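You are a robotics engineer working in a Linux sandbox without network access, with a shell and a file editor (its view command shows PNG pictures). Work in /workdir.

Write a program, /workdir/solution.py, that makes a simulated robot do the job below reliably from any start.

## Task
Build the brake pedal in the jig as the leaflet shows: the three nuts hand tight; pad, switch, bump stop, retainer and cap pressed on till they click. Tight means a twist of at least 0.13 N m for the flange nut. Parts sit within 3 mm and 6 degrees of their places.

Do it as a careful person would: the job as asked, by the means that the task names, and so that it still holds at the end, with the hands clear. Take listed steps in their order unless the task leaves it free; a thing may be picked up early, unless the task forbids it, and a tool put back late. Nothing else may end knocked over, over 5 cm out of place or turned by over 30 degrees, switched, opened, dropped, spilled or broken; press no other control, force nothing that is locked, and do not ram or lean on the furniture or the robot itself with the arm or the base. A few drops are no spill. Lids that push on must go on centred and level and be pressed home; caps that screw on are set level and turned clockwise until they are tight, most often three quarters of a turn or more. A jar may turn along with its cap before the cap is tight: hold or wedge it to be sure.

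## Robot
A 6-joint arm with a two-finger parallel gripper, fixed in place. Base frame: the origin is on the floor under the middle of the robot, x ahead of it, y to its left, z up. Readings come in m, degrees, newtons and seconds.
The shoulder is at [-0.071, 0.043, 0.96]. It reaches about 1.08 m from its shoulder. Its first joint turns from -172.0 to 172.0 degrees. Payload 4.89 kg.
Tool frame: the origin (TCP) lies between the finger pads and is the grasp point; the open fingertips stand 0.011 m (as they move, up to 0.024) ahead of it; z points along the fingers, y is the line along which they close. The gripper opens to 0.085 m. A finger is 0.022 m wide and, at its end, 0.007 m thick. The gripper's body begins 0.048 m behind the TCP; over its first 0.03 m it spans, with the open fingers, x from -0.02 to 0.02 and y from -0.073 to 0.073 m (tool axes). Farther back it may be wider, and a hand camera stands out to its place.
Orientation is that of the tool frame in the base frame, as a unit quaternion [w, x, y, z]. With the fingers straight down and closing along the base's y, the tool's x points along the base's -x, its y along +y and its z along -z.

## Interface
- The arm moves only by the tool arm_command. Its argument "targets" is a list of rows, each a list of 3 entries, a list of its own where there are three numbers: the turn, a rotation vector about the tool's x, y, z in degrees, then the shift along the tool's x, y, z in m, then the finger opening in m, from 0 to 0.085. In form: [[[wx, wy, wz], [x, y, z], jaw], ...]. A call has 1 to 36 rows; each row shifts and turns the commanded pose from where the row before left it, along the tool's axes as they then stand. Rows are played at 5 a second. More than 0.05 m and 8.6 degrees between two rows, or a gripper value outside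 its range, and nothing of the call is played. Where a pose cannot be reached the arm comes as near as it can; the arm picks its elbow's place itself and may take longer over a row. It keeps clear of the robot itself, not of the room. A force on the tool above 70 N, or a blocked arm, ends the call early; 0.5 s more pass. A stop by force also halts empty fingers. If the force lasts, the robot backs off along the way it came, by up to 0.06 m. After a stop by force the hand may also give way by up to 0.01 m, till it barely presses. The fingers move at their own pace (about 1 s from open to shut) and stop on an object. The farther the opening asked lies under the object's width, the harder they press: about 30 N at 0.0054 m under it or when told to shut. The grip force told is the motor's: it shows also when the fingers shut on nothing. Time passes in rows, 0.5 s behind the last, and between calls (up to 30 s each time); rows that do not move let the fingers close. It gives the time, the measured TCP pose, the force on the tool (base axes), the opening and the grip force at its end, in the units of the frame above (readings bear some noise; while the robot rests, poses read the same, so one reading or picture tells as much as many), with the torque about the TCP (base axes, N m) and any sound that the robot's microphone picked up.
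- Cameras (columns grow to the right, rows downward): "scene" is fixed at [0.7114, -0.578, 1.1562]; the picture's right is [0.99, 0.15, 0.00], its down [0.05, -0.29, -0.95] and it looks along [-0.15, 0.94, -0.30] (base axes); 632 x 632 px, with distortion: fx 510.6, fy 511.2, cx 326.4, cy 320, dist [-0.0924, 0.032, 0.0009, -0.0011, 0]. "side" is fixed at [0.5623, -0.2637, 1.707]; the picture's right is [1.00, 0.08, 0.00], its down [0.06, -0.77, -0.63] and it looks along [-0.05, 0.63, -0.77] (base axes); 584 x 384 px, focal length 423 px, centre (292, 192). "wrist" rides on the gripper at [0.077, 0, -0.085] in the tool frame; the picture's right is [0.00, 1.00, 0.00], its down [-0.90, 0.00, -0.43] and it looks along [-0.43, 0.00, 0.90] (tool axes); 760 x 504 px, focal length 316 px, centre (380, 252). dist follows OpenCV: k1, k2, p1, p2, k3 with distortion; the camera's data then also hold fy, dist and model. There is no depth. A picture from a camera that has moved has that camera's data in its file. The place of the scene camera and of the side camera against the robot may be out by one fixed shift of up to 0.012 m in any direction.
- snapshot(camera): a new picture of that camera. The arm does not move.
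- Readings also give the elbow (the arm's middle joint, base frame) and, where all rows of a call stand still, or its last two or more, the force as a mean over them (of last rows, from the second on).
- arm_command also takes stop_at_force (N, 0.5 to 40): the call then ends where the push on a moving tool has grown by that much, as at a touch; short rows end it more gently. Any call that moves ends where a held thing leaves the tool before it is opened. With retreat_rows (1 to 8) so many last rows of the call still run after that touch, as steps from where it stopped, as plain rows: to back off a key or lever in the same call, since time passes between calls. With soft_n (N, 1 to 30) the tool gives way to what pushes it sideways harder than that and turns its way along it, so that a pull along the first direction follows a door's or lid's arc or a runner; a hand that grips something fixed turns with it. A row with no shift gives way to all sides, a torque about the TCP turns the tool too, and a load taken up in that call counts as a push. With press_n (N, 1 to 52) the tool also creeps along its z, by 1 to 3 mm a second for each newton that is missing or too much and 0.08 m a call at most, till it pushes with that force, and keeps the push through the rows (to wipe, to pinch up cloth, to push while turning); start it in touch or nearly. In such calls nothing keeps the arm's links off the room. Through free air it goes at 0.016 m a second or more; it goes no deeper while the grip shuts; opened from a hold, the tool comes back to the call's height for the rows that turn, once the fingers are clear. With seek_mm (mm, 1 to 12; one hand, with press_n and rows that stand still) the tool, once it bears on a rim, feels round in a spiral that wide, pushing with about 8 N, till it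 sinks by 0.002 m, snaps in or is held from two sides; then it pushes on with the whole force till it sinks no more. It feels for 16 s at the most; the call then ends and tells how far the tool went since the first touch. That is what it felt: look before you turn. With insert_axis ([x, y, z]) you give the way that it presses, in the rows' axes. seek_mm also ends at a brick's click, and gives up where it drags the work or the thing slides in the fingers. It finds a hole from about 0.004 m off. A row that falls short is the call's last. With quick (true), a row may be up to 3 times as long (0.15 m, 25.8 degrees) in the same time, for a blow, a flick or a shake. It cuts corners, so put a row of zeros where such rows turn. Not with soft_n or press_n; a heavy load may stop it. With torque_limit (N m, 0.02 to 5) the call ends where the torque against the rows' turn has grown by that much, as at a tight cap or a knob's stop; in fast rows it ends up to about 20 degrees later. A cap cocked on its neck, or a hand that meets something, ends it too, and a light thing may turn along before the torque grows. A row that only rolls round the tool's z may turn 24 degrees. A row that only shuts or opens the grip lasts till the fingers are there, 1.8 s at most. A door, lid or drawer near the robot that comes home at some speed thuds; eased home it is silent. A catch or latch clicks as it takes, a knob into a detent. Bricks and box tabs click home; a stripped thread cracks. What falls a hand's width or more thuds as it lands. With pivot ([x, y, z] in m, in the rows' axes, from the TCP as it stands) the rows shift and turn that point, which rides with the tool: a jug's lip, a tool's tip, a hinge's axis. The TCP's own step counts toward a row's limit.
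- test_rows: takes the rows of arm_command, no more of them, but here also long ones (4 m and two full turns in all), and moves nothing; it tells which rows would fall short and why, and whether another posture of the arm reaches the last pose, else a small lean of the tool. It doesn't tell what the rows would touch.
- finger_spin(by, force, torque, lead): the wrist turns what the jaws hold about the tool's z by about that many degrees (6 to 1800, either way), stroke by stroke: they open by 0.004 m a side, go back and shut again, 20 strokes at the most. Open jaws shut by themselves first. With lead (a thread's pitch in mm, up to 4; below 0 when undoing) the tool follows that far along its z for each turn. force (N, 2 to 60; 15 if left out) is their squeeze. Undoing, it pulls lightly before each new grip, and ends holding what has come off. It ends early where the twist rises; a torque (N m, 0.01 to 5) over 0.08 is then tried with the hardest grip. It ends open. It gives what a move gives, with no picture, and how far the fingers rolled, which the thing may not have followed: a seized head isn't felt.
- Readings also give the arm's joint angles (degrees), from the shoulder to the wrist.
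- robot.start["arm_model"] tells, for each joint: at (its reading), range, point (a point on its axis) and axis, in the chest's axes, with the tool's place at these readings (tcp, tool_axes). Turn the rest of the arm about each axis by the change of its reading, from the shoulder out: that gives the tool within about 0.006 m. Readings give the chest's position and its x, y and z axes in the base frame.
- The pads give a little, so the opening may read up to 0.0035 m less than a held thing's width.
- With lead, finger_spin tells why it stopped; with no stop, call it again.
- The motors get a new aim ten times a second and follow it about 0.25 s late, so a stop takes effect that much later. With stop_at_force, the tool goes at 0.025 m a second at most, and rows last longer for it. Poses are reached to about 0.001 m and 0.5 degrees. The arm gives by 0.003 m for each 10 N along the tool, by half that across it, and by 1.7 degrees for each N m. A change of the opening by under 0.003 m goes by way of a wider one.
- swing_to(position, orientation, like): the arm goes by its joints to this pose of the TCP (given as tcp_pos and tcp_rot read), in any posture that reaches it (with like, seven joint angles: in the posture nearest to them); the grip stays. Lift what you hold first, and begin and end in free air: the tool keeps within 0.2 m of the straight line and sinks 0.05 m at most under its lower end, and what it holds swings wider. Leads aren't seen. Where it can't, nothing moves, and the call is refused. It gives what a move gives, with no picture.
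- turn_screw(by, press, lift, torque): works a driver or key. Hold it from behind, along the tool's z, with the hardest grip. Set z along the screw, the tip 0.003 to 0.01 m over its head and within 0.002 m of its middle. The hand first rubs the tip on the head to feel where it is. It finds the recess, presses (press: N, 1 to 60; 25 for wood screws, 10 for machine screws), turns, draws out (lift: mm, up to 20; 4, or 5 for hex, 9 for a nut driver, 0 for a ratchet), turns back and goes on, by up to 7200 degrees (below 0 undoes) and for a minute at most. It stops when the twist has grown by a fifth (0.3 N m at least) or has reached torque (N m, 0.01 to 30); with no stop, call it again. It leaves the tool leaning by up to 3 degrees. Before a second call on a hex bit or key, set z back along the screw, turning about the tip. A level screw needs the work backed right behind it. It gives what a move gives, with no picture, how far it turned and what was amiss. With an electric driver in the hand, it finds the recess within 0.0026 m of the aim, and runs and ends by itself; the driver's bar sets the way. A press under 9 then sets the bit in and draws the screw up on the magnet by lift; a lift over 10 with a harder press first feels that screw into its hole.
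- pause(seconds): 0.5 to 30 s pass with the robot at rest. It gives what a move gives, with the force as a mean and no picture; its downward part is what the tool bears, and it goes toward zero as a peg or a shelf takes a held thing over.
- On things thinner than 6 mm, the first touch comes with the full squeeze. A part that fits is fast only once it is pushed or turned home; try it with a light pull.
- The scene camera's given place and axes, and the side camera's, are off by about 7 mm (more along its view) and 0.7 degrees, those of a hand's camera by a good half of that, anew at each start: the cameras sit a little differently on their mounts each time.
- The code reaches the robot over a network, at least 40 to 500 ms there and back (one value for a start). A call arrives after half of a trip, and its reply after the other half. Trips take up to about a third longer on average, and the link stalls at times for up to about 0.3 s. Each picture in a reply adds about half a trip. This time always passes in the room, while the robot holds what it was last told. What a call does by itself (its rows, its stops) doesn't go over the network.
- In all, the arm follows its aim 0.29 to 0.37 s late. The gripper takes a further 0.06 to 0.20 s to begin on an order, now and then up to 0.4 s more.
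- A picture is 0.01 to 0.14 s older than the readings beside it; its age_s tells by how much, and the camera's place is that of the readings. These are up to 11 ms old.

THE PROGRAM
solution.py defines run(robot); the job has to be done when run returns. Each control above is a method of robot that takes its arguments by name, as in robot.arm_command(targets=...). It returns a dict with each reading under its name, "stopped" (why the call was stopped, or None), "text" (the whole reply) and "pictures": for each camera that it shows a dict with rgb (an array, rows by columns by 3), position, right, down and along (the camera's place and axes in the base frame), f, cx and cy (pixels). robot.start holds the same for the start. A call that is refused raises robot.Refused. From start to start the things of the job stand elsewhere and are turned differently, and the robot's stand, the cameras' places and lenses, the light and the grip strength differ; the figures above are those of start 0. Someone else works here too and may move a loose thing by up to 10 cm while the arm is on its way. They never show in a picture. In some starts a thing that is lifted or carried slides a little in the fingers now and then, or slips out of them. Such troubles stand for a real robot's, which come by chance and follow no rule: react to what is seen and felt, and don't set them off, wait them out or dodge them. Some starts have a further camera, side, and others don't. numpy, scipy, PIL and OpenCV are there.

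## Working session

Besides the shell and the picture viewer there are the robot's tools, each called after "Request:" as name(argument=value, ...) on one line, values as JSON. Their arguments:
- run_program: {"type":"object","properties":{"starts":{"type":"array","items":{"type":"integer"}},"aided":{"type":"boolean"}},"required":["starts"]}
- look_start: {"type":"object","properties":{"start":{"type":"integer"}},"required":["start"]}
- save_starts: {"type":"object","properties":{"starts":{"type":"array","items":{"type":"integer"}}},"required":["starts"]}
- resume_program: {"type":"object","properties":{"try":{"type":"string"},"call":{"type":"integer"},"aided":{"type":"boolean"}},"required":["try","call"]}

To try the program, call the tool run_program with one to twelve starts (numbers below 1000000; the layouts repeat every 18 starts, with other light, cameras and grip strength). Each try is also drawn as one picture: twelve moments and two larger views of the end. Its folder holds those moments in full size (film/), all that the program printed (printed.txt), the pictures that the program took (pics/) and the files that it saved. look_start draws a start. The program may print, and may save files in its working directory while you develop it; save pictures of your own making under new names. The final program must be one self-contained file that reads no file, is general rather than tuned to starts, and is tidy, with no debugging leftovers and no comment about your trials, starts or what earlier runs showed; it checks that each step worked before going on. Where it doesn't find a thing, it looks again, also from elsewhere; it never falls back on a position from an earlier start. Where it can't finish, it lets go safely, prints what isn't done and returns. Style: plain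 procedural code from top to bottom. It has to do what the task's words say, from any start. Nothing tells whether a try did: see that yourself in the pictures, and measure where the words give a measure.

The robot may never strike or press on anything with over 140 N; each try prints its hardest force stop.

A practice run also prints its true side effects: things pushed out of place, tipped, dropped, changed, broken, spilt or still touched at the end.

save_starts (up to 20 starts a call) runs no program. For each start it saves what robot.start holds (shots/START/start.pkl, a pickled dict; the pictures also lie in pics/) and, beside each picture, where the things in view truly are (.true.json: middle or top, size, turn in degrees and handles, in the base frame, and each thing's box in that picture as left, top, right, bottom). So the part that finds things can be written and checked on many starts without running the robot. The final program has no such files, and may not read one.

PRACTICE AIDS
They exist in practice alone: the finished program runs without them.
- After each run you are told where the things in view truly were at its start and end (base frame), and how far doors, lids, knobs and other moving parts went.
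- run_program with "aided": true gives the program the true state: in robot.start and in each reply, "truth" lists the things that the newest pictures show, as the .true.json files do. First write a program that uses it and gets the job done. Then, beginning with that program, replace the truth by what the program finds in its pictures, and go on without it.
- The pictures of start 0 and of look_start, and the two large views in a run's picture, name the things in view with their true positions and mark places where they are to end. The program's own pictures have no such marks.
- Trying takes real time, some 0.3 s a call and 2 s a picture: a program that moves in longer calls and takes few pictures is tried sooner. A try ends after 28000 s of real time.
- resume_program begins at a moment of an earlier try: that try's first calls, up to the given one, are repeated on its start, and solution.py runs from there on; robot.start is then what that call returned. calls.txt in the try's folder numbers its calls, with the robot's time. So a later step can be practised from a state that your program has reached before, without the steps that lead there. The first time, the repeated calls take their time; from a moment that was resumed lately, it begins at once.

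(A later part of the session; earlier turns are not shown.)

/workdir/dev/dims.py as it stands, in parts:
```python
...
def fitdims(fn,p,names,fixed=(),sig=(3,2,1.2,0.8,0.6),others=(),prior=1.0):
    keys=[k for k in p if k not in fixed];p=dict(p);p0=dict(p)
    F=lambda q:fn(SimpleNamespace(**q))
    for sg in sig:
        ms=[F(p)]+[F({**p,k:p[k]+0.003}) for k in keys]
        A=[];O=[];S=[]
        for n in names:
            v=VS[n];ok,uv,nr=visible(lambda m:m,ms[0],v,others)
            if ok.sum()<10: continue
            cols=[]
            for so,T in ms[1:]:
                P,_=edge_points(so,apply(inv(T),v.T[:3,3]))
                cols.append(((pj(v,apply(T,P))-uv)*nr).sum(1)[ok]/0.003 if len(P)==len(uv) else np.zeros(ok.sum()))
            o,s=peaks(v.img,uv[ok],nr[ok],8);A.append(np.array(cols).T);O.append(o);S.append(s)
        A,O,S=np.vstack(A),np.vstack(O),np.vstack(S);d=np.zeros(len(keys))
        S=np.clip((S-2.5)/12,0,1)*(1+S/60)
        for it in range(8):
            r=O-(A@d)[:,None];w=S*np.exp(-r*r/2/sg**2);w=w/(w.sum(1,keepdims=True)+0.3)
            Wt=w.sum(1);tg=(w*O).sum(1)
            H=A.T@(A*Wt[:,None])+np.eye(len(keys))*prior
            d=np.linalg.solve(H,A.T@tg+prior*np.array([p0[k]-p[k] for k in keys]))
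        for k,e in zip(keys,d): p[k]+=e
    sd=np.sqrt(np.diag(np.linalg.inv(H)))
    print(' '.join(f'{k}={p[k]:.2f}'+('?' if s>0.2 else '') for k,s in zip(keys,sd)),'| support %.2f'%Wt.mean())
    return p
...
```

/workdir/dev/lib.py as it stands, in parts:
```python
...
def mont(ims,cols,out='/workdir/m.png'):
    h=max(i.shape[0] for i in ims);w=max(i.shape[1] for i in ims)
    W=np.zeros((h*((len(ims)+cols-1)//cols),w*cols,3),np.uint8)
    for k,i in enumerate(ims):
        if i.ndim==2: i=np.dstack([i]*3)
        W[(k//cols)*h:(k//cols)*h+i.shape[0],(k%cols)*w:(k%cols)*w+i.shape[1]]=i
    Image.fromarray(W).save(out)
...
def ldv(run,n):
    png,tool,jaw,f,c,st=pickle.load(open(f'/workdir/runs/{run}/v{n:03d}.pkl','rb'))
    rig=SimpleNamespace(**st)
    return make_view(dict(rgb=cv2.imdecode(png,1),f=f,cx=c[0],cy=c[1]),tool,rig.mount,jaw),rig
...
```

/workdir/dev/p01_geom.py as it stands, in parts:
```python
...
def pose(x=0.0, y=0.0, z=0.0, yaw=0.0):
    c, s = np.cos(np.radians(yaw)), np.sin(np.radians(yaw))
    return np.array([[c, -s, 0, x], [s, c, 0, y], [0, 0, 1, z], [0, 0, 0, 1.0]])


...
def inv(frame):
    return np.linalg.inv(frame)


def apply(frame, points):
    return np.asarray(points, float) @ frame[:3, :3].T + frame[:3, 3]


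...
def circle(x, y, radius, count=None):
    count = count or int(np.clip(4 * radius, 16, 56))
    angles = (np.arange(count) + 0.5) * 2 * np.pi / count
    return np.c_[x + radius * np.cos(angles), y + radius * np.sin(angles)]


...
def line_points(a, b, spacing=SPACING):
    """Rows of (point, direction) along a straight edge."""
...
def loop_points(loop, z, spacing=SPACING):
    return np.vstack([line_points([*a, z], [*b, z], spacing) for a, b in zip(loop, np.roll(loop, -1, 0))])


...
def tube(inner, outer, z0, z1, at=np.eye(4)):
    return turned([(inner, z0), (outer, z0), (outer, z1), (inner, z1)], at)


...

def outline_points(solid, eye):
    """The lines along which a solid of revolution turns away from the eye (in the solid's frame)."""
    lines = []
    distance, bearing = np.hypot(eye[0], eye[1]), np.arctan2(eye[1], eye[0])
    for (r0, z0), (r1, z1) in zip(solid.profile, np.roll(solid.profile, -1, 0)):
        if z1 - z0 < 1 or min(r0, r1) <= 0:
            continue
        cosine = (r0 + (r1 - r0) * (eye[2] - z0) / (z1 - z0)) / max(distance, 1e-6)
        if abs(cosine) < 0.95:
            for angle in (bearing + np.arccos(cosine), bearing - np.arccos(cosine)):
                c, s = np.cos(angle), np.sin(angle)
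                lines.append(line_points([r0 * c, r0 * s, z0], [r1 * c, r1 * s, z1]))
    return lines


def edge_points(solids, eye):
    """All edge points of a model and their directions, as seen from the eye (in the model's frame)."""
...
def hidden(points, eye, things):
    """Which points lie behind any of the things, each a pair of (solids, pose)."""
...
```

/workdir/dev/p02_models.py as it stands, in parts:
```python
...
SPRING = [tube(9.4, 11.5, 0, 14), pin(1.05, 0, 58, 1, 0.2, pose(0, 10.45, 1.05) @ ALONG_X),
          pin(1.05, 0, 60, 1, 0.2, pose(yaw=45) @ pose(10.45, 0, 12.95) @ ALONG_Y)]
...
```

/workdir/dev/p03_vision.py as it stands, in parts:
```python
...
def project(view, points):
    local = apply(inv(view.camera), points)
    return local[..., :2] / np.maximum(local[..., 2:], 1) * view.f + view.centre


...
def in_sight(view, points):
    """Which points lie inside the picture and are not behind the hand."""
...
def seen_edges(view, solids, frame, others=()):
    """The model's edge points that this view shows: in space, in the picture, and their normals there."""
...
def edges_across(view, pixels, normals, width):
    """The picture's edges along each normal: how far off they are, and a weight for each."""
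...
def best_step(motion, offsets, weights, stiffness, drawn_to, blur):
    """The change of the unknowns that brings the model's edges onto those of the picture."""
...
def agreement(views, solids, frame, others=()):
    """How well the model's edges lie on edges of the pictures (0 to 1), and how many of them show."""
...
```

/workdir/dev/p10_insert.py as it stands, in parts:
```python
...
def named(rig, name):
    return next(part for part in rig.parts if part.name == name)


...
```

View /workdir/m.png

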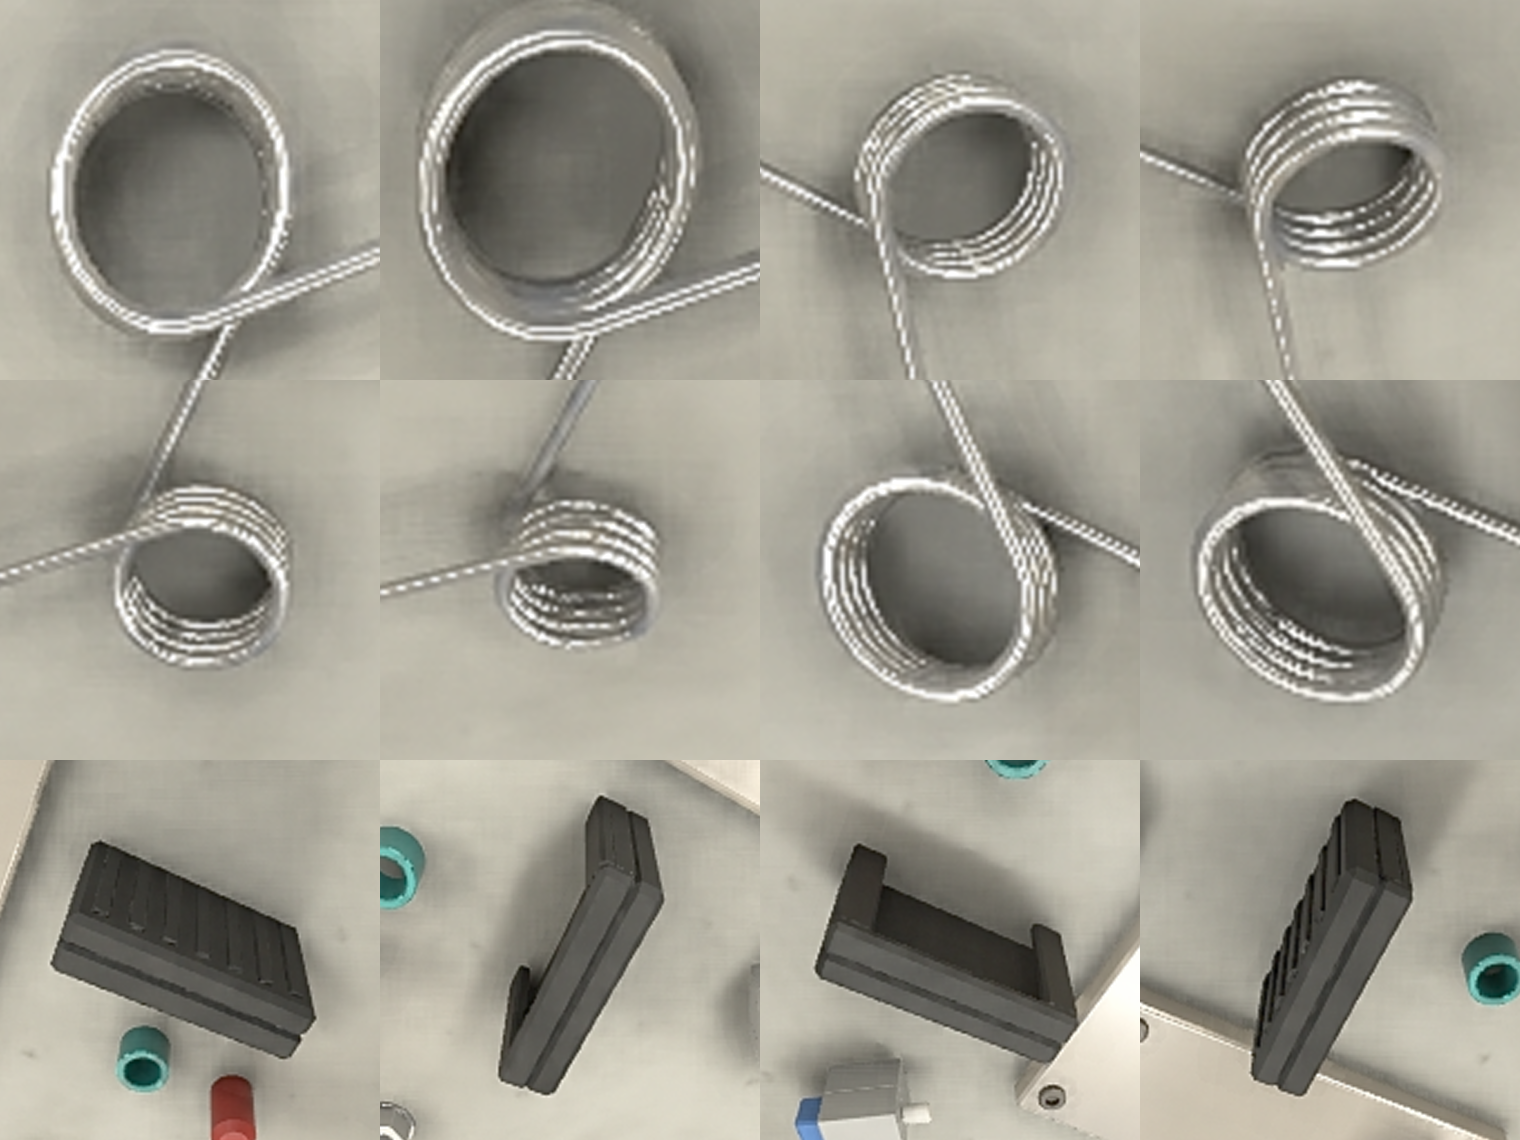

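```bash
cd /workdir/dev; python - <<'E'
s=open('p01_geom.py').read()
s=s.replace('''def outline_points(solid, eye):''','''def wire(a, b, radius):
    """A straight length of round wire, of which only the outline shows."""
    at, length = pose(*a), np.linalg.norm(np.subtract(b, a))
    at[:3, :3] = Rotation.align_vectors([np.subtract(b, a)], [[0, 0, 1]])[0].as_matrix()
    return SimpleNamespace(**{**vars(tube(0, radius, 0, length, at)), "edges": line_points([0, 0, 0], [0, 0, length])})


def coil(radius, thickness, z0, z1, first, last):
    """A helix of wire from one angle to another: its end turns, and a plain wall between them."""
    def point(angle):
        return apply(pose(yaw=angle), [1.01 * radius, 0, z0 + (z1 - z0) * (angle - first) / (last - first)])

    wall = tube(radius - 0.4 * thickness, radius + 0.45 * thickness, z0 + thickness, z1 - thickness)
    wall.edges = np.vstack([loop_points(circle(0, 0, radius), z, 9) for z in (z0 + 1.5 * thickness, z1 - 1.5 * thickness)])
    angles = np.r_[first + np.arange(0, 360, 30), last - np.arange(30, 361, 30)]
    return [wall] + [wire(point(angle), point(angle + 30), thickness / 2) for angle in angles]


def outline_points(solid, eye):''')
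open('p01_geom.py','w').write(s)
E
cat > fd.py <<'E'
from lib import *
def fitdims(fn,p,views,fixed=(),blurs=(2.5,1.5,1.0,0.7,0.7),prior=0.5,tag=''):
    """fn(params,k)->(solids,frame,others) for view k"""
    keys=[k for k in p if k not in fixed];p=dict(p);p0=dict(p)
    for blur in blurs:
        A=[];O=[];W=[]
        for k,v in enumerate(views):
            so,T,oth=fn(SimpleNamespace(**p),k);eye=v.camera[:3,3]
            P,D=edge_points(so,apply(inv(T),eye));P=apply(T,P);D=D@T[:3,:3].T
            r=(P-eye)/np.linalg.norm(P-eye,axis=1,keepdims=True)
            ok=(np.abs((r*D).sum(1))<0.97)&in_sight(v,P);ok[ok]=~hidden(P[ok],eye,[(so,T),*oth])
            if ok.sum()<8: continue
            uv=project(v,P);n=(project(v,P+0.1*D)-uv)[:,::-1]*[1,-1];n/=np.linalg.norm(n,axis=1,keepdims=True)+1e-9
            cols=[]
            for key in keys:
                for h in (0.003,-0.003):
                    s2,T2,_=fn(SimpleNamespace(**{**p,key:p[key]+h}),k);P2=edge_points(s2,apply(inv(T2),eye))[0]
                    if len(P2)==len(P): break
                cols.append(((project(v,apply(T2,P2))-uv)*n).sum(1)[ok]/h if len(P2)==len(P) else np.zeros(ok.sum()))
            o,w=edges_across(v,uv[ok],n[ok],8);A.append(np.array(cols).T);O.append(o);W.append(w)
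        A,O,W=map(np.vstack,(A,O,W))
        d=best_step(A,O,W,np.full(len(keys),prior),np.array([p0[k]-p[k] for k in keys]),blur)
        for k,e in zip(keys,d): p[k]+=e
    sd=np.sqrt(np.diag(np.linalg.inv(A.T@A*0.5+prior*np.eye(len(keys)))))
    print(tag,' '.join(f'{k}={p[k]:.2f}'+('?' if s>0.15 else '') for k,s in zip(keys,sd)),'n',len(A))
    return p
E
cat > e3.py <<'E'
from fd import *
V=[ldv('022_start4',n)[0] for n in range(22,30)];rig=ldv('022_start4',22)[1]
F=pose(39,36)@named(rig,'spring').frame
def spring(q): return coil(q.r,q.t,q.z0,q.z1,90,1485+q.a)+[wire((0,q.r,q.z0),(q.l0,q.r,q.z0),q.t/2),wire(apply(pose(yaw=45+q.a),(q.r,0,q.z1)),apply(pose(yaw=45+q.a),(q.r,q.l1,q.z1)),q.t/2)]
fn=lambda q,k:(spring(q),F@pose(q.x,q.y,0,q.yaw),[])
p=dict(x=0,y=0,yaw=0,r=10.45,t=2.1,z0=1.05,z1=13,a=0,l0=58,l1=60)
p=fitdims(fn,p,V,('r','t','z0','z1','a','l0','l1'),blurs=(4,2.5,1.5))
p=fitdims(fn,p,V,('l0','l1'))
q=SimpleNamespace(**p);so,T,_=fn(q,0)
ims=[]
for v in V:
    u=project(v,apply(T,[[0,0,7]]))[0];s=190/45
    im=cv2.warpAffine(np.clip(v.image*0.5+v.rgb*0.5,0,255).astype(np.uint8),np.array([[s,0,190-u[0]*s],[0,s,190-u[1]*s]]),(380,380),flags=cv2.INTER_CUBIC)
    for w in (seen_edges(v,so,T)[1]-u)*s+190: cv2.circle(im,tuple(np.round(w*8).astype(int)),10,(255,0,255),-1,cv2.LINE_AA,3)
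    ims.append(im)
print(agreement(V,so,T),agreement(V,SPRING,T))
mont(ims,4)
E
OMP_NUM_THREADS=1 python e3.py
```

```text
 x=0.14 y=-1.31 yaw=0.55 n 2246Traceback (most recent call last):
  File "/workdir/dev/e3.py", line 8, in <module>
    p=fitdims(fn,p,V,('l0','l1'))
  File "/workdir/dev/fd.py", line 8, in fitdims
    so,T,oth=fn(SimpleNamespace(**p),k);eye=v.camera[:3,3]
             ~~^^^^^^^^^^^^^^^^^^^^^^^^
  File "/workdir/dev/e3.py", line 5, in <lambda>
    fn=lambda q,k:(spring(q),F@pose(q.x,q.y,0,q.yaw),[])
                   ~~~~~~^^^
  File "/workdir/dev/e3.py", line 4, in spring
    def spring(q): return coil(q.r,q.t,q.z0,q.z1,90,1485+q.a)+[wire((0,q.r,q.z0),(q.l0,q.r,q.z0),q.t/2),wire(apply(pose(yaw=45+q.a),(q.r,0,q.z1)),apply(pose(yaw=45+q.a),(q.r,q.l1,q.z1)),q.t/2)]
                          ~~~~^^^^^^^^^^^^^^^^^^^^^^^^^^^^^^^
  File "/workdir/dev/p01_geom.py", line 147, in coil
    return [wall] + [wire(point(angle), point(angle + 30), thickness / 2) for angle in angles]
                     ~~~~^^^^^^^^^^^^^^^^^^^^^^^^^^^^^^^^^^^^^^^^^^^^^^^^
  File "/workdir/dev/p01_geom.py", line 136, in wire
    return SimpleNamespace(**{**vars(tube(0, radius, 0, length, at)), "edges": line_points([0, 0, 0], [0, 0, length])})
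                                     ~~~~^^^^^^^^^^^^^^^^^^^^^^^^^^
  File "/workdir/dev/p01_geom.py", line 125, in tube
    return turned([(inner, z0), (outer, z0), (outer, z1), (inner, z1)], at)
  File "/workdir/dev/p01_geom.py", line 121, in turned
    return make_solid(at, profile, edges, [solid_axis], np.array([-outer, -outer, z0]), np.array([outer, outer, z1]))
  File "/workdir/dev/p01_geom.py", line 96, in make_solid
    return SimpleNamespace(at=at, profile=profile, edges=np.vstack(edges), outline=loops[0], cells=raster(loops),
                                                         ~~~~~~~~~^^^^^^^
    return _nx.concatenate(arrs, 0, dtype=dtype, casting=casting)
           ~~~~~~~~~~~~~~~^^^^^^^^^^^^^^^^^^^^^^^^^^^^^^^^^^^^^^^
ValueError: need at least one array to concatenate
```

View /workdir/m.png

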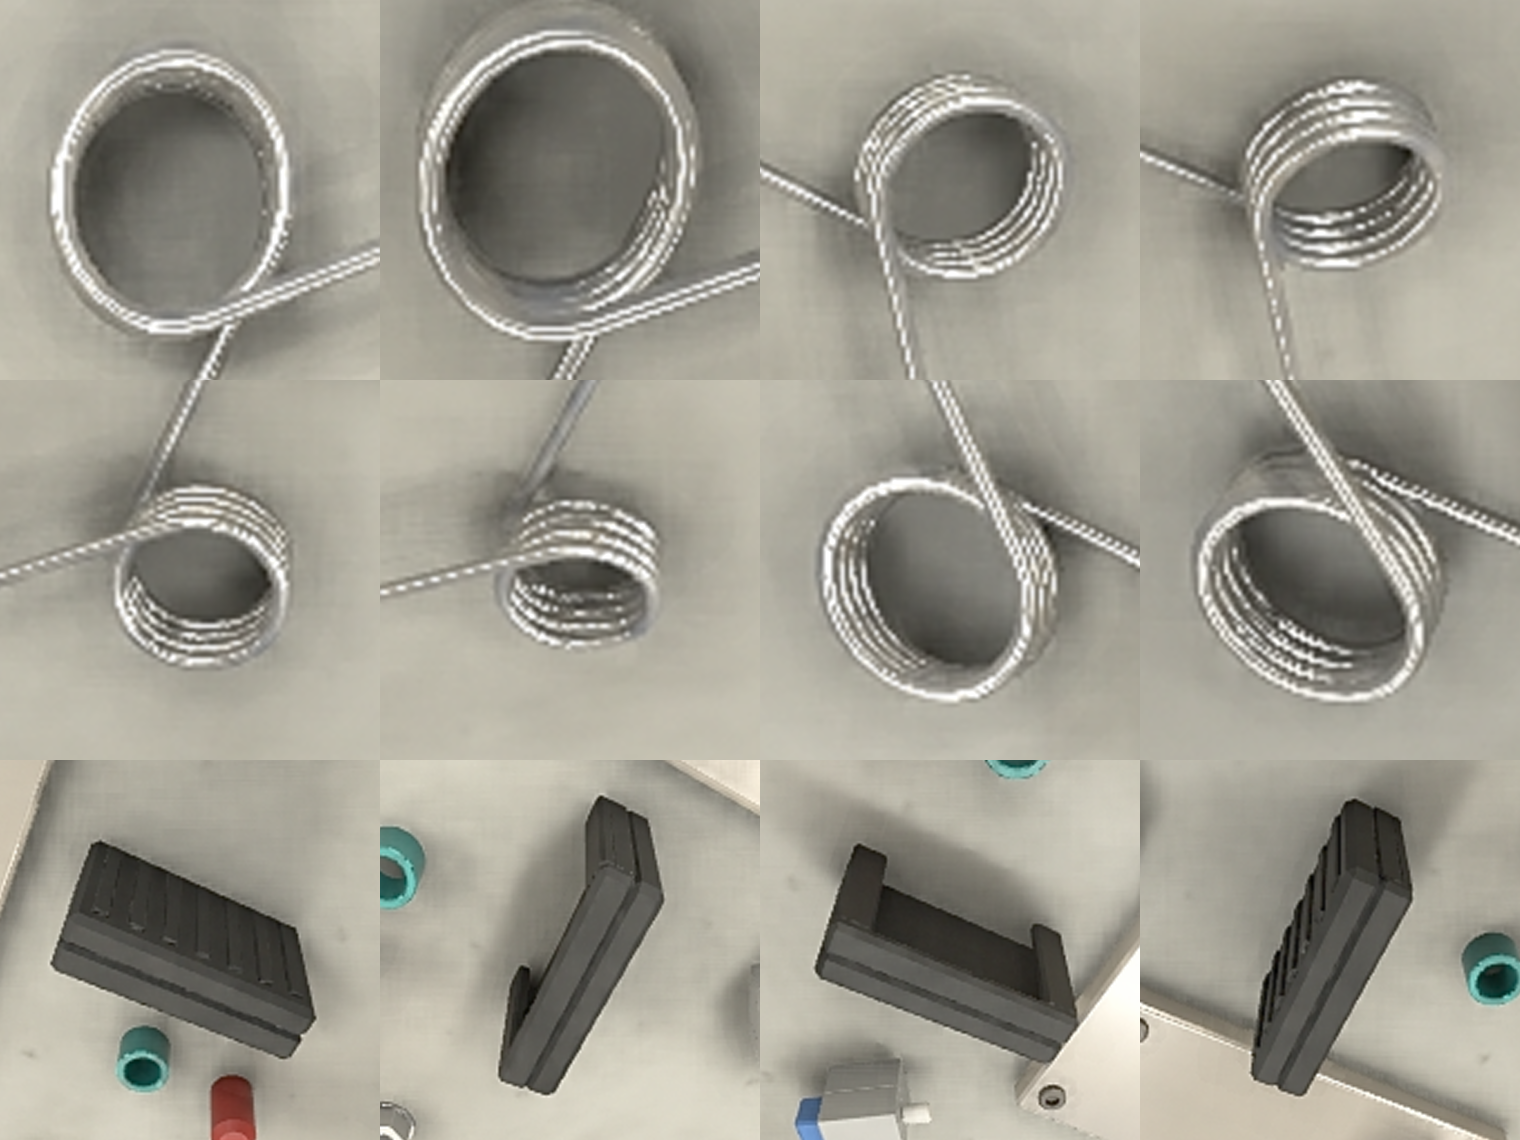

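```bash
cd /workdir; ls; ls dev; wc -l dev/p*.py dev/t_*.py
```

```text
dev
m.png
m2.png
pics
runs
shots
solution.py
start0
ba.py
build.py
c1.py
c2.py
c3.py
c4.py
c5.py
c6.py
c7.py
c8.py
c9.py
d1.py
d2.py
d3.py
d4.py
dims.py
e1.py
e2.py
e3.py
fd.py
geo.py
lg.sh
lib.py
meas.py
mot0.py
p00_head.py
p01_geom.py
p02_models.py
p03_vision.py
p04_motion.py
p05_find.py
p06_parts.py
p07_room.py
p08_handle.py
p09_survey.py
p10_insert.py
show.py
sv.py
t_a.py
t_b.py
t_c.py
t_d.py
t_dev.py
t_first.py
t_survey.py
zoom.py
   12 dev/p00_head.py
  207 dev/p01_geom.py
   92 dev/p02_models.py
  181 dev/p03_vision.py
  144 dev/p04_motion.py
   77 dev/p05_find.py
  157 dev/p06_parts.py
   92 dev/p07_room.py
  145 dev/p08_handle.py
   88 dev/p09_survey.py
  144 dev/p10_insert.py
   22 dev/t_a.py
   20 dev/t_b.py
   36 dev/t_c.py
   11 dev/t_d.py
   36 dev/t_dev.py
   10 dev/t_first.py
   16 dev/t_survey.py
 1490 total
```

```bash
cd /workdir/dev; cat p00_head.py p01_geom.py p02_models.py
```

```text
"""Builds the brake pedal in its jig, step by step as the leaflet shows.

Everything is found with the hand camera, by fitting the edges of solid models to its pictures.
Lengths are in mm and angles in degrees; a pose is a 4 x 4 matrix in the robot's base frame.
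"""
from types import SimpleNamespace

import cv2
import numpy as np
from scipy import ndimage, optimize
from scipy.spatial.transform import Rotation


# ---------------------------------------------------------------- poses

def pose(x=0.0, y=0.0, z=0.0, yaw=0.0):
    c, s = np.cos(np.radians(yaw)), np.sin(np.radians(yaw))
    return np.array([[c, -s, 0, x], [s, c, 0, y], [0, 0, 1, z], [0, 0, 0, 1.0]])


def twist(six):
    """The pose made of a shift (first three numbers) and a rotation vector (last three)."""
    result = np.eye(4)
    result[:3, :3] = cv2.Rodrigues(np.radians(np.array(six[3:], float)))[0]
    result[:3, 3] = six[:3]
    return result


def untwist(frame):
    return np.r_[frame[:3, 3], Rotation.from_matrix(frame[:3, :3]).as_rotvec(degrees=True)]


def inv(frame):
    return np.linalg.inv(frame)


def apply(frame, points):
    return np.asarray(points, float) @ frame[:3, :3].T + frame[:3, 3]


def yaw_of(frame):
    return np.degrees(np.arctan2(frame[1, 0], frame[0, 0]))


def tilt_of(frame):
    return np.degrees(np.arccos(np.clip(frame[2, 2], -1, 1)))


def wrap(angle, period=360.0):
    return (angle + period / 2) % period - period / 2


def gap(a, b):
    """The level distance between two poses."""
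    return np.hypot(*(a[:2, 3] - b[:2, 3]))


ALONG_X = twist([0, 0, 0, 0, 90, 0])      # lays a solid's axis along x
ALONG_Y = twist([0, 0, 0, -90, 0, 0])     # lays a solid's axis along y
UPRIGHT = twist([0, 0, 0, 90, 0, 0])      # stands an outline up in the x-z plane


# ---------------------------------------------------------------- solids and their edges

GRAIN = 0.2      # cell size of the rasters that tell a solid's inside
SPACING = 1.5    # distance between the points that stand for an edge


def circle(x, y, radius, count=None):
    count = count or int(np.clip(4 * radius, 16, 56))
    angles = (np.arange(count) + 0.5) * 2 * np.pi / count
    return np.c_[x + radius * np.cos(angles), y + radius * np.sin(angles)]


def rectangle(x0, x1, y0, y1, rounding=0.0):
    if not rounding:
        return np.array([(x0, y0), (x1, y0), (x1, y1), (x0, y1)], float)
    centres = [(x1 - rounding, y1 - rounding), (x0 + rounding, y1 - rounding),
               (x0 + rounding, y0 + rounding), (x1 - rounding, y0 + rounding)]
    angles = np.radians(np.arange(0, 91, 22.5))
    return np.vstack([np.c_[np.cos(angles + k * np.pi / 2), np.sin(angles + k * np.pi / 2)] * rounding + centre
                      for k, centre in enumerate(centres)])


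def line_points(a, b, spacing=SPACING):
    """Rows of (point, direction) along a straight edge."""
    a, b = np.asarray(a, float), np.asarray(b, float)
    length = np.linalg.norm(b - a)
    count = max(1, int(length / spacing + 0.37))
    shares = (np.arange(count)[:, None] + 0.5) / count
    return np.hstack([a + shares * (b - a), np.tile((b - a) / length, (count, 1))])


def loop_points(loop, z, spacing=SPACING):
    return np.vstack([line_points([*a, z], [*b, z], spacing) for a, b in zip(loop, np.roll(loop, -1, 0))])


def raster(loops):
    """The inside of an outline with holes, a little shrunk so that no edge hides itself."""
    corner = loops[0].min(0) - 1
    width, height = ((loops[0].max(0) + 1 - corner) / GRAIN).astype(int) + 1
    cells = np.zeros((height, width), np.uint8)
    cv2.fillPoly(cells, [np.round((loop - corner) / GRAIN * 16).astype(np.int32) for loop in loops], 1, shift=4)
    return corner, cv2.erode(cells, np.ones((3, 3), np.uint8)).astype(bool)


def make_solid(at, profile, edges, loops, low, high):
    return SimpleNamespace(at=at, profile=profile, edges=np.vstack(edges), outline=loops[0], cells=raster(loops),
                           low=low, high=high, centre=apply(at, (low + high) / 2), size=np.linalg.norm(high - low) / 2)


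def slab(outline, z0, z1, holes=(), at=np.eye(4), spacing=SPACING):
    """An outline with round holes (x, y, radius), drawn up from z0 to z1."""
    outline = np.asarray(outline, float)
    loops = [outline] + [circle(*hole) for hole in holes]
    edges = [loop_points(loop, z, spacing) for loop in loops for z in (z0, z1)]
    before, after = outline - np.roll(outline, 1, 0), np.roll(outline, -1, 0) - outline
    straight = (before * after).sum(1) / np.linalg.norm(before, axis=1) / np.linalg.norm(after, axis=1)
    edges += [line_points([*p, z0], [*p, z1], spacing) for p in outline[straight < 0.8]]
    return make_solid(at, None, edges, loops, np.r_[outline.min(0), z0], np.r_[outline.max(0), z1])


def box(x0, x1, y0, y1, z0, z1, **options):
    return slab(rectangle(x0, x1, y0, y1), z0, z1, **options)


def turned(profile, at=np.eye(4)):
    """A solid of revolution about z, from its closed profile of (radius, z) corners."""
    profile = np.asarray(profile, float)
    edges = [loop_points(circle(0, 0, radius), z, 9) for radius, z in profile if radius > 0]
    outer, (z0, z1) = profile[:, 0].max(), (profile[:, 1].min(), profile[:, 1].max())
    solid_axis = np.c_[np.where(profile[:, 0] > 0, profile[:, 0], -1), profile[:, 1]]
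    return make_solid(at, profile, edges, [solid_axis], np.array([-outer, -outer, z0]), np.array([outer, outer, z1]))


def tube(inner, outer, z0, z1, at=np.eye(4)):
    return turned([(inner, z0), (outer, z0), (outer, z1), (inner, z1)], at)


def pin(radius, z0, z1, tip_radius, tip_length, at=np.eye(4)):
    return turned([(0, z0), (radius, z0), (radius, z1 - tip_length), (tip_radius, z1), (0, z1)], at)


def wire(a, b, radius):
    """A straight length of round wire, of which only the outline shows."""
    at, length = pose(*a), np.linalg.norm(np.subtract(b, a))
    at[:3, :3] = Rotation.align_vectors([np.subtract(b, a)], [[0, 0, 1]])[0].as_matrix()
    return SimpleNamespace(**{**vars(tube(0, radius, 0, length, at)), "edges": line_points([0, 0, 0], [0, 0, length])})


def coil(radius, thickness, z0, z1, first, last):
    """A helix of wire from one angle to another: its end turns, and a plain wall between them."""
    def point(angle):
        return apply(pose(yaw=angle), [1.01 * radius, 0, z0 + (z1 - z0) * (angle - first) / (last - first)])

    wall = tube(radius - 0.4 * thickness, radius + 0.45 * thickness, z0 + thickness, z1 - thickness)
    wall.edges = np.vstack([loop_points(circle(0, 0, radius), z, 9) for z in (z0 + 1.5 * thickness, z1 - 1.5 * thickness)])
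    angles = np.r_[first + np.arange(0, 360, 30), last - np.arange(30, 361, 30)]
    return [wall] + [wire(point(angle), point(angle + 30), thickness / 2) for angle in angles]


def outline_points(solid, eye):
    """The lines along which a solid of revolution turns away from the eye (in the solid's frame)."""
    lines = []
    distance, bearing = np.hypot(eye[0], eye[1]), np.arctan2(eye[1], eye[0])
    for (r0, z0), (r1, z1) in zip(solid.profile, np.roll(solid.profile, -1, 0)):
        if z1 - z0 < 1 or min(r0, r1) <= 0:
            continue
        cosine = (r0 + (r1 - r0) * (eye[2] - z0) / (z1 - z0)) / max(distance, 1e-6)
        if abs(cosine) < 0.95:
            for angle in (bearing + np.arccos(cosine), bearing - np.arccos(cosine)):
                c, s = np.cos(angle), np.sin(angle)
                lines.append(line_points([r0 * c, r0 * s, z0], [r1 * c, r1 * s, z1]))
    return lines


def edge_points(solids, eye):
    """All edge points of a model and their directions, as seen from the eye (in the model's frame)."""
    points, directions = [], []
    for solid in solids:
        rows = [solid.edges]
        if solid.profile is not None:
            rows += outline_points(solid, apply(inv(solid.at), eye))
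        rows = np.vstack(rows)
        points.append(apply(solid.at, rows[:, :3]))
        directions.append(rows[:, 3:] @ solid.at[:3, :3].T)
    return np.vstack(points), np.vstack(directions)


def hidden(points, eye, things):
    """Which points lie behind any of the things, each a pair of (solids, pose)."""
    result = np.zeros(len(points), bool)
    steps = (np.arange(20) + 0.5) / 20
    if not len(points):
        return result
    middle = points.mean(0)
    size, sight = np.linalg.norm(points - middle, axis=1).max(), eye - middle
    for solids, frame in things:
        for solid in solids:
            centre = apply(frame, solid.centre) - middle
            if np.linalg.norm(centre - np.clip(centre @ sight / (sight @ sight), 0, 1) * sight) > size + solid.size:
                continue
            back = inv(frame @ solid.at)
            start = apply(back, points)
            ray = apply(back, eye) - start + 1e-9
            a, b = (solid.low + 0.15 - start) / ray, (solid.high - 0.15 - start) / ray
            enter, leave = np.maximum(np.minimum(a, b).max(1), 0), np.minimum(np.maximum(a, b).min(1), 1)
            k = np.flatnonzero((enter < leave) & ~result)
            if not len(k):
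                continue
            shares = enter[k, None] + (leave - enter)[k, None] * steps
            inner = start[k, None] + ray[k, None] * shares[..., None]
            if solid.profile is not None:
                inner = np.dstack([np.hypot(inner[..., 0], inner[..., 1]), inner[..., 2]])
            corner, cells = solid.cells
            index = np.clip(np.round((inner[..., :2] - corner) / GRAIN), 0, np.array(cells.shape[::-1]) - 1).astype(int)
            result[k] = cells[index[..., 1], index[..., 0]].any(1)
    return result


# ---------------------------------------------------------------- the jig and the parts
# Each model stands on z = 0 and is turned as in the finished pedal, whose x runs along the arm.

PIVOT, LEFT_STUD, RIGHT_STUD = (0, 0), (-40, 39), (88, 39)
PEG, BLADE, ARM_PIN = (37, -23.1), (83.1, -37), (50, 0)
JIG_PINS = [(-37, -35), (27, 41.1)]
RAIL_TOP = 22

JIG = ([box(-68.4, 298.7, -69.1, 83.5, 0, 12, spacing=4), box(213.7, 279, -58, -31.2, 12, 31.8, spacing=2.5)]
       + [box(x - 13.3, x + 13.3, -46.5, 60.4, 12, 21.6, spacing=3) for x in (-36.9, 27.2, 87.2)]
       + [pin(4, RAIL_TOP, 33, 2.6, 4, pose(*at)) for at in JIG_PINS]
       + [pin(7.9, 12, 61.8, 5, 6.5, pose(137, y)) for y in (-21.9, 20.2)]
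       + [tube(2.5, 5, 11.5, 12.2, pose(x, y)) for x in (-60, 291) for y in (-59, 74)])

HOUSING = ([slab(rectangle(-55, 105, -52.8, 61.3, 8), 0, 6, [(*at, 4.35) for at in JIG_PINS], spacing=2.5),
            slab([(-54.6, 0), (104.8, 0), (104.8, 59.6), (55.4, 59.6), (55.4, 29), (44.3, 29), (44.3, 59.6),
                  (-54.6, 59.6)], -68, -61.3, at=UPRIGHT, spacing=2.5),
            turned([(0, 6), (5.9, 6), (5.9, 59.7), (4.8, 61), (4.8, 90.1), (4.05, 90.9), (0, 90.9)]),
            pin(3.8, 6, 21, 2, 2.5, pose(*PEG)),
            slab([(-3, 6), (3, 6), (3, 14.5), (1.3, 19), (-1.3, 19), (-3, 14.5)], -6, 6, at=pose(*BLADE) @ UPRIGHT)]
           + [turned([(0, 6), (4.8, 6), (4.8, 60.7), (4.8, 81.3), (4.05, 82), (0, 82)], pose(*at))
              for at in (LEFT_STUD, RIGHT_STUD)]
           + [tube(3.2, 6.6, 61, 68.3, pose(x, 0, 33.2) @ ALONG_Y) for x in (-37.3, 87)]
           + [slab([(37.5, 6), (61.3, 6), (61.3, 39.8)], -1.4, 1.4, at=pose(x, 0, 0, 90) @ UPRIGHT, spacing=3)
              for x in (-15.6, 70.7)])

ARM_OUTLINE = [(12, -10), (60, -11.7), (120, -10.3), (150, -11.4), (180, -18.7), (210, -29.1), (256, -38.7),
               (256, -24.4), (210, -10.7), (180, 1), (150, 9.4), (120, 11.6), (60, 11.8), (12, 10.3)]
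ARM = [tube(9.35, 14.9, 0, 25), slab(ARM_OUTLINE, 8.2, 16.7, spacing=3), pin(4, 16.7, 36.2, 2.4, 2.6, pose(*ARM_PIN)),
       slab([(-44, 0), (-40, 0), (-40, 42), (-41.3, 46), (-42.7, 46), (-44, 42)], 216.3, 277.2,
            at=pose(yaw=90) @ UPRIGHT, spacing=2.5),
       box(233, 256, -40, -34, 8.2, 15)]

ROD = [tube(4.45, 9.8, 0, 9.4), pin(3.95, 9, 100, 3.4, 0.6, pose(z=4.7) @ ALONG_Y),
       slab(circle(0, 0, 5.7, 6), 24.3, 30.3, at=pose(z=4.7) @ ALONG_Y)]

SPRING = [tube(9.4, 11.5, 0, 14), pin(1.05, 0, 58, 1, 0.2, pose(0, 10.45, 1.05) @ ALONG_X),
          pin(1.05, 0, 60, 1, 0.2, pose(yaw=45) @ pose(10.45, 0, 12.95) @ ALONG_Y)]

COVER = [slab(rectangle(-54.9, 104.9, -19, 59, 8), 0, 5.3, [(*at, 5.5) for at in (PIVOT, LEFT_STUD, RIGHT_STUD)],
              spacing=2.5),
         box(1.4, 46.6, 33.8, 44.7, 5.3, 21)]

PAD = [slab([(-33.8, -7), (33.8, -7), (33.8, 8.5), (24.5, 8.5), (24.5, 0), (-24.5, 0), (-24.5, 8.5), (-33.8, 8.5)],
            0, 45.5),
       box(-33.8, 33.8, -7, 8.5, 45.5, 49.2)]

SWITCH = [box(-10, 10, -13, 13, 0, 29.6), box(-6.4, 6.4, -23, -13, 11, 24.3),
          pin(3.4, 13, 22.9, 2.8, 0.7, pose(z=18.8) @ ALONG_Y)]

LOWER_BUSH = [turned([(6.2, 0), (13, 0), (13, 4), (9, 4), (9, 13.5), (7.8, 16), (6.2, 16)])]
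UPPER_BUSH = [turned([(6.2, 0), (7.8, 0), (9, 2.5), (9, 12), (13, 12), (13, 16), (6.2, 16)])]
WASHER = [tube(6.5, 12.9, 0, 2)]
SPACER = [tube(5.4, 8.4, 0, 55)]
SLEEVE = [tube(6.3, 8.95, 0, 14.7)]
BUMP_STOP = [pin(7.95, 0, 27.8, 5.1, 3.2)]
RETAINER = [pin(8.95, 0, 12.6, 7.6, 1.4)]
CAP = [pin(8, 0, 12.5, 5.1, 3.2)]
NUT = [tube(5.2, 10.9, 0, 1.8), slab(circle(0, 0, 9.6, 6), 1.8, 11.8, [(0, 0, 5.3)])]

RACK = [box(-50, 50, -22, 22, 0, 4, spacing=2.5)] + [box(x - 4, x + 4, -22, 22, 4, 12) for x in (-30, 30)]
LEAFLET = [box(-210, 210, 0, 297, -3, 0, at=twist([0, 0, 5, 60, 0, 0]), spacing=5)]


# ---------------------------------------------------------------- the hand

CAMERA = pose(77, 0, -85) @ twist([0, 0, 0, 0, -25.48, 0]) @ pose(yaw=90)    # in the tool's frame
DOWN = twist([0, 0, 0, 0, 180, 0])                                           # fingers down, closing along y


def tip_reach(jaw):
    """How far the fingertips stand ahead of the TCP: they swing on links."""
    return np.sqrt(57.5 ** 2 - (jaw / 2 - 5.7) ** 2) - 33.3


def hand_blocks(jaw):
    """The hand as blocks (x0, x1, y0, y1, z0, z1) in the tool's frame; the first two are the finger pads."""
    half, tip = jaw / 2, tip_reach(jaw)
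    knuckle = half + 25.5
    finger = [(-11, 11, half, half + 7, tip - 37.5, tip),
              (-7.5, 7.5, half + 7, half + 13.5, tip - 38, tip - 3),
              (-13.5, 13.5, half + 1, half + 15, tip - 50, tip - 37.5),
              (-13.5, 13.5, half + 15, knuckle + 6, tip - 58, tip - 43),
              (-19.5, 19.5, min(half, 6), half + 15, -75, tip - 56),
              (-13.5, 13.5, half + 15, knuckle + 16, tip - 70, tip - 56),
              (-13.5, 13.5, half + 15, max(knuckle + 16, 66), -90, tip - 70)]
    fingers = [(x0, x1, *sorted((side * y0, side * y1)), z0, z1) for x0, x1, y0, y1, z0, z1 in finger for side in (1, -1)]
    body = [(-20, 20, -20, 20, -80, -48), (-38, 38, -42, 42, -150, -70), (-45, 45, -45, 45, -300, -150),
            (40, 102, -16, 16, -125, -74), (-62, -38, -20, 20, -120, -72)]
    return np.array(fingers + body, float)
```

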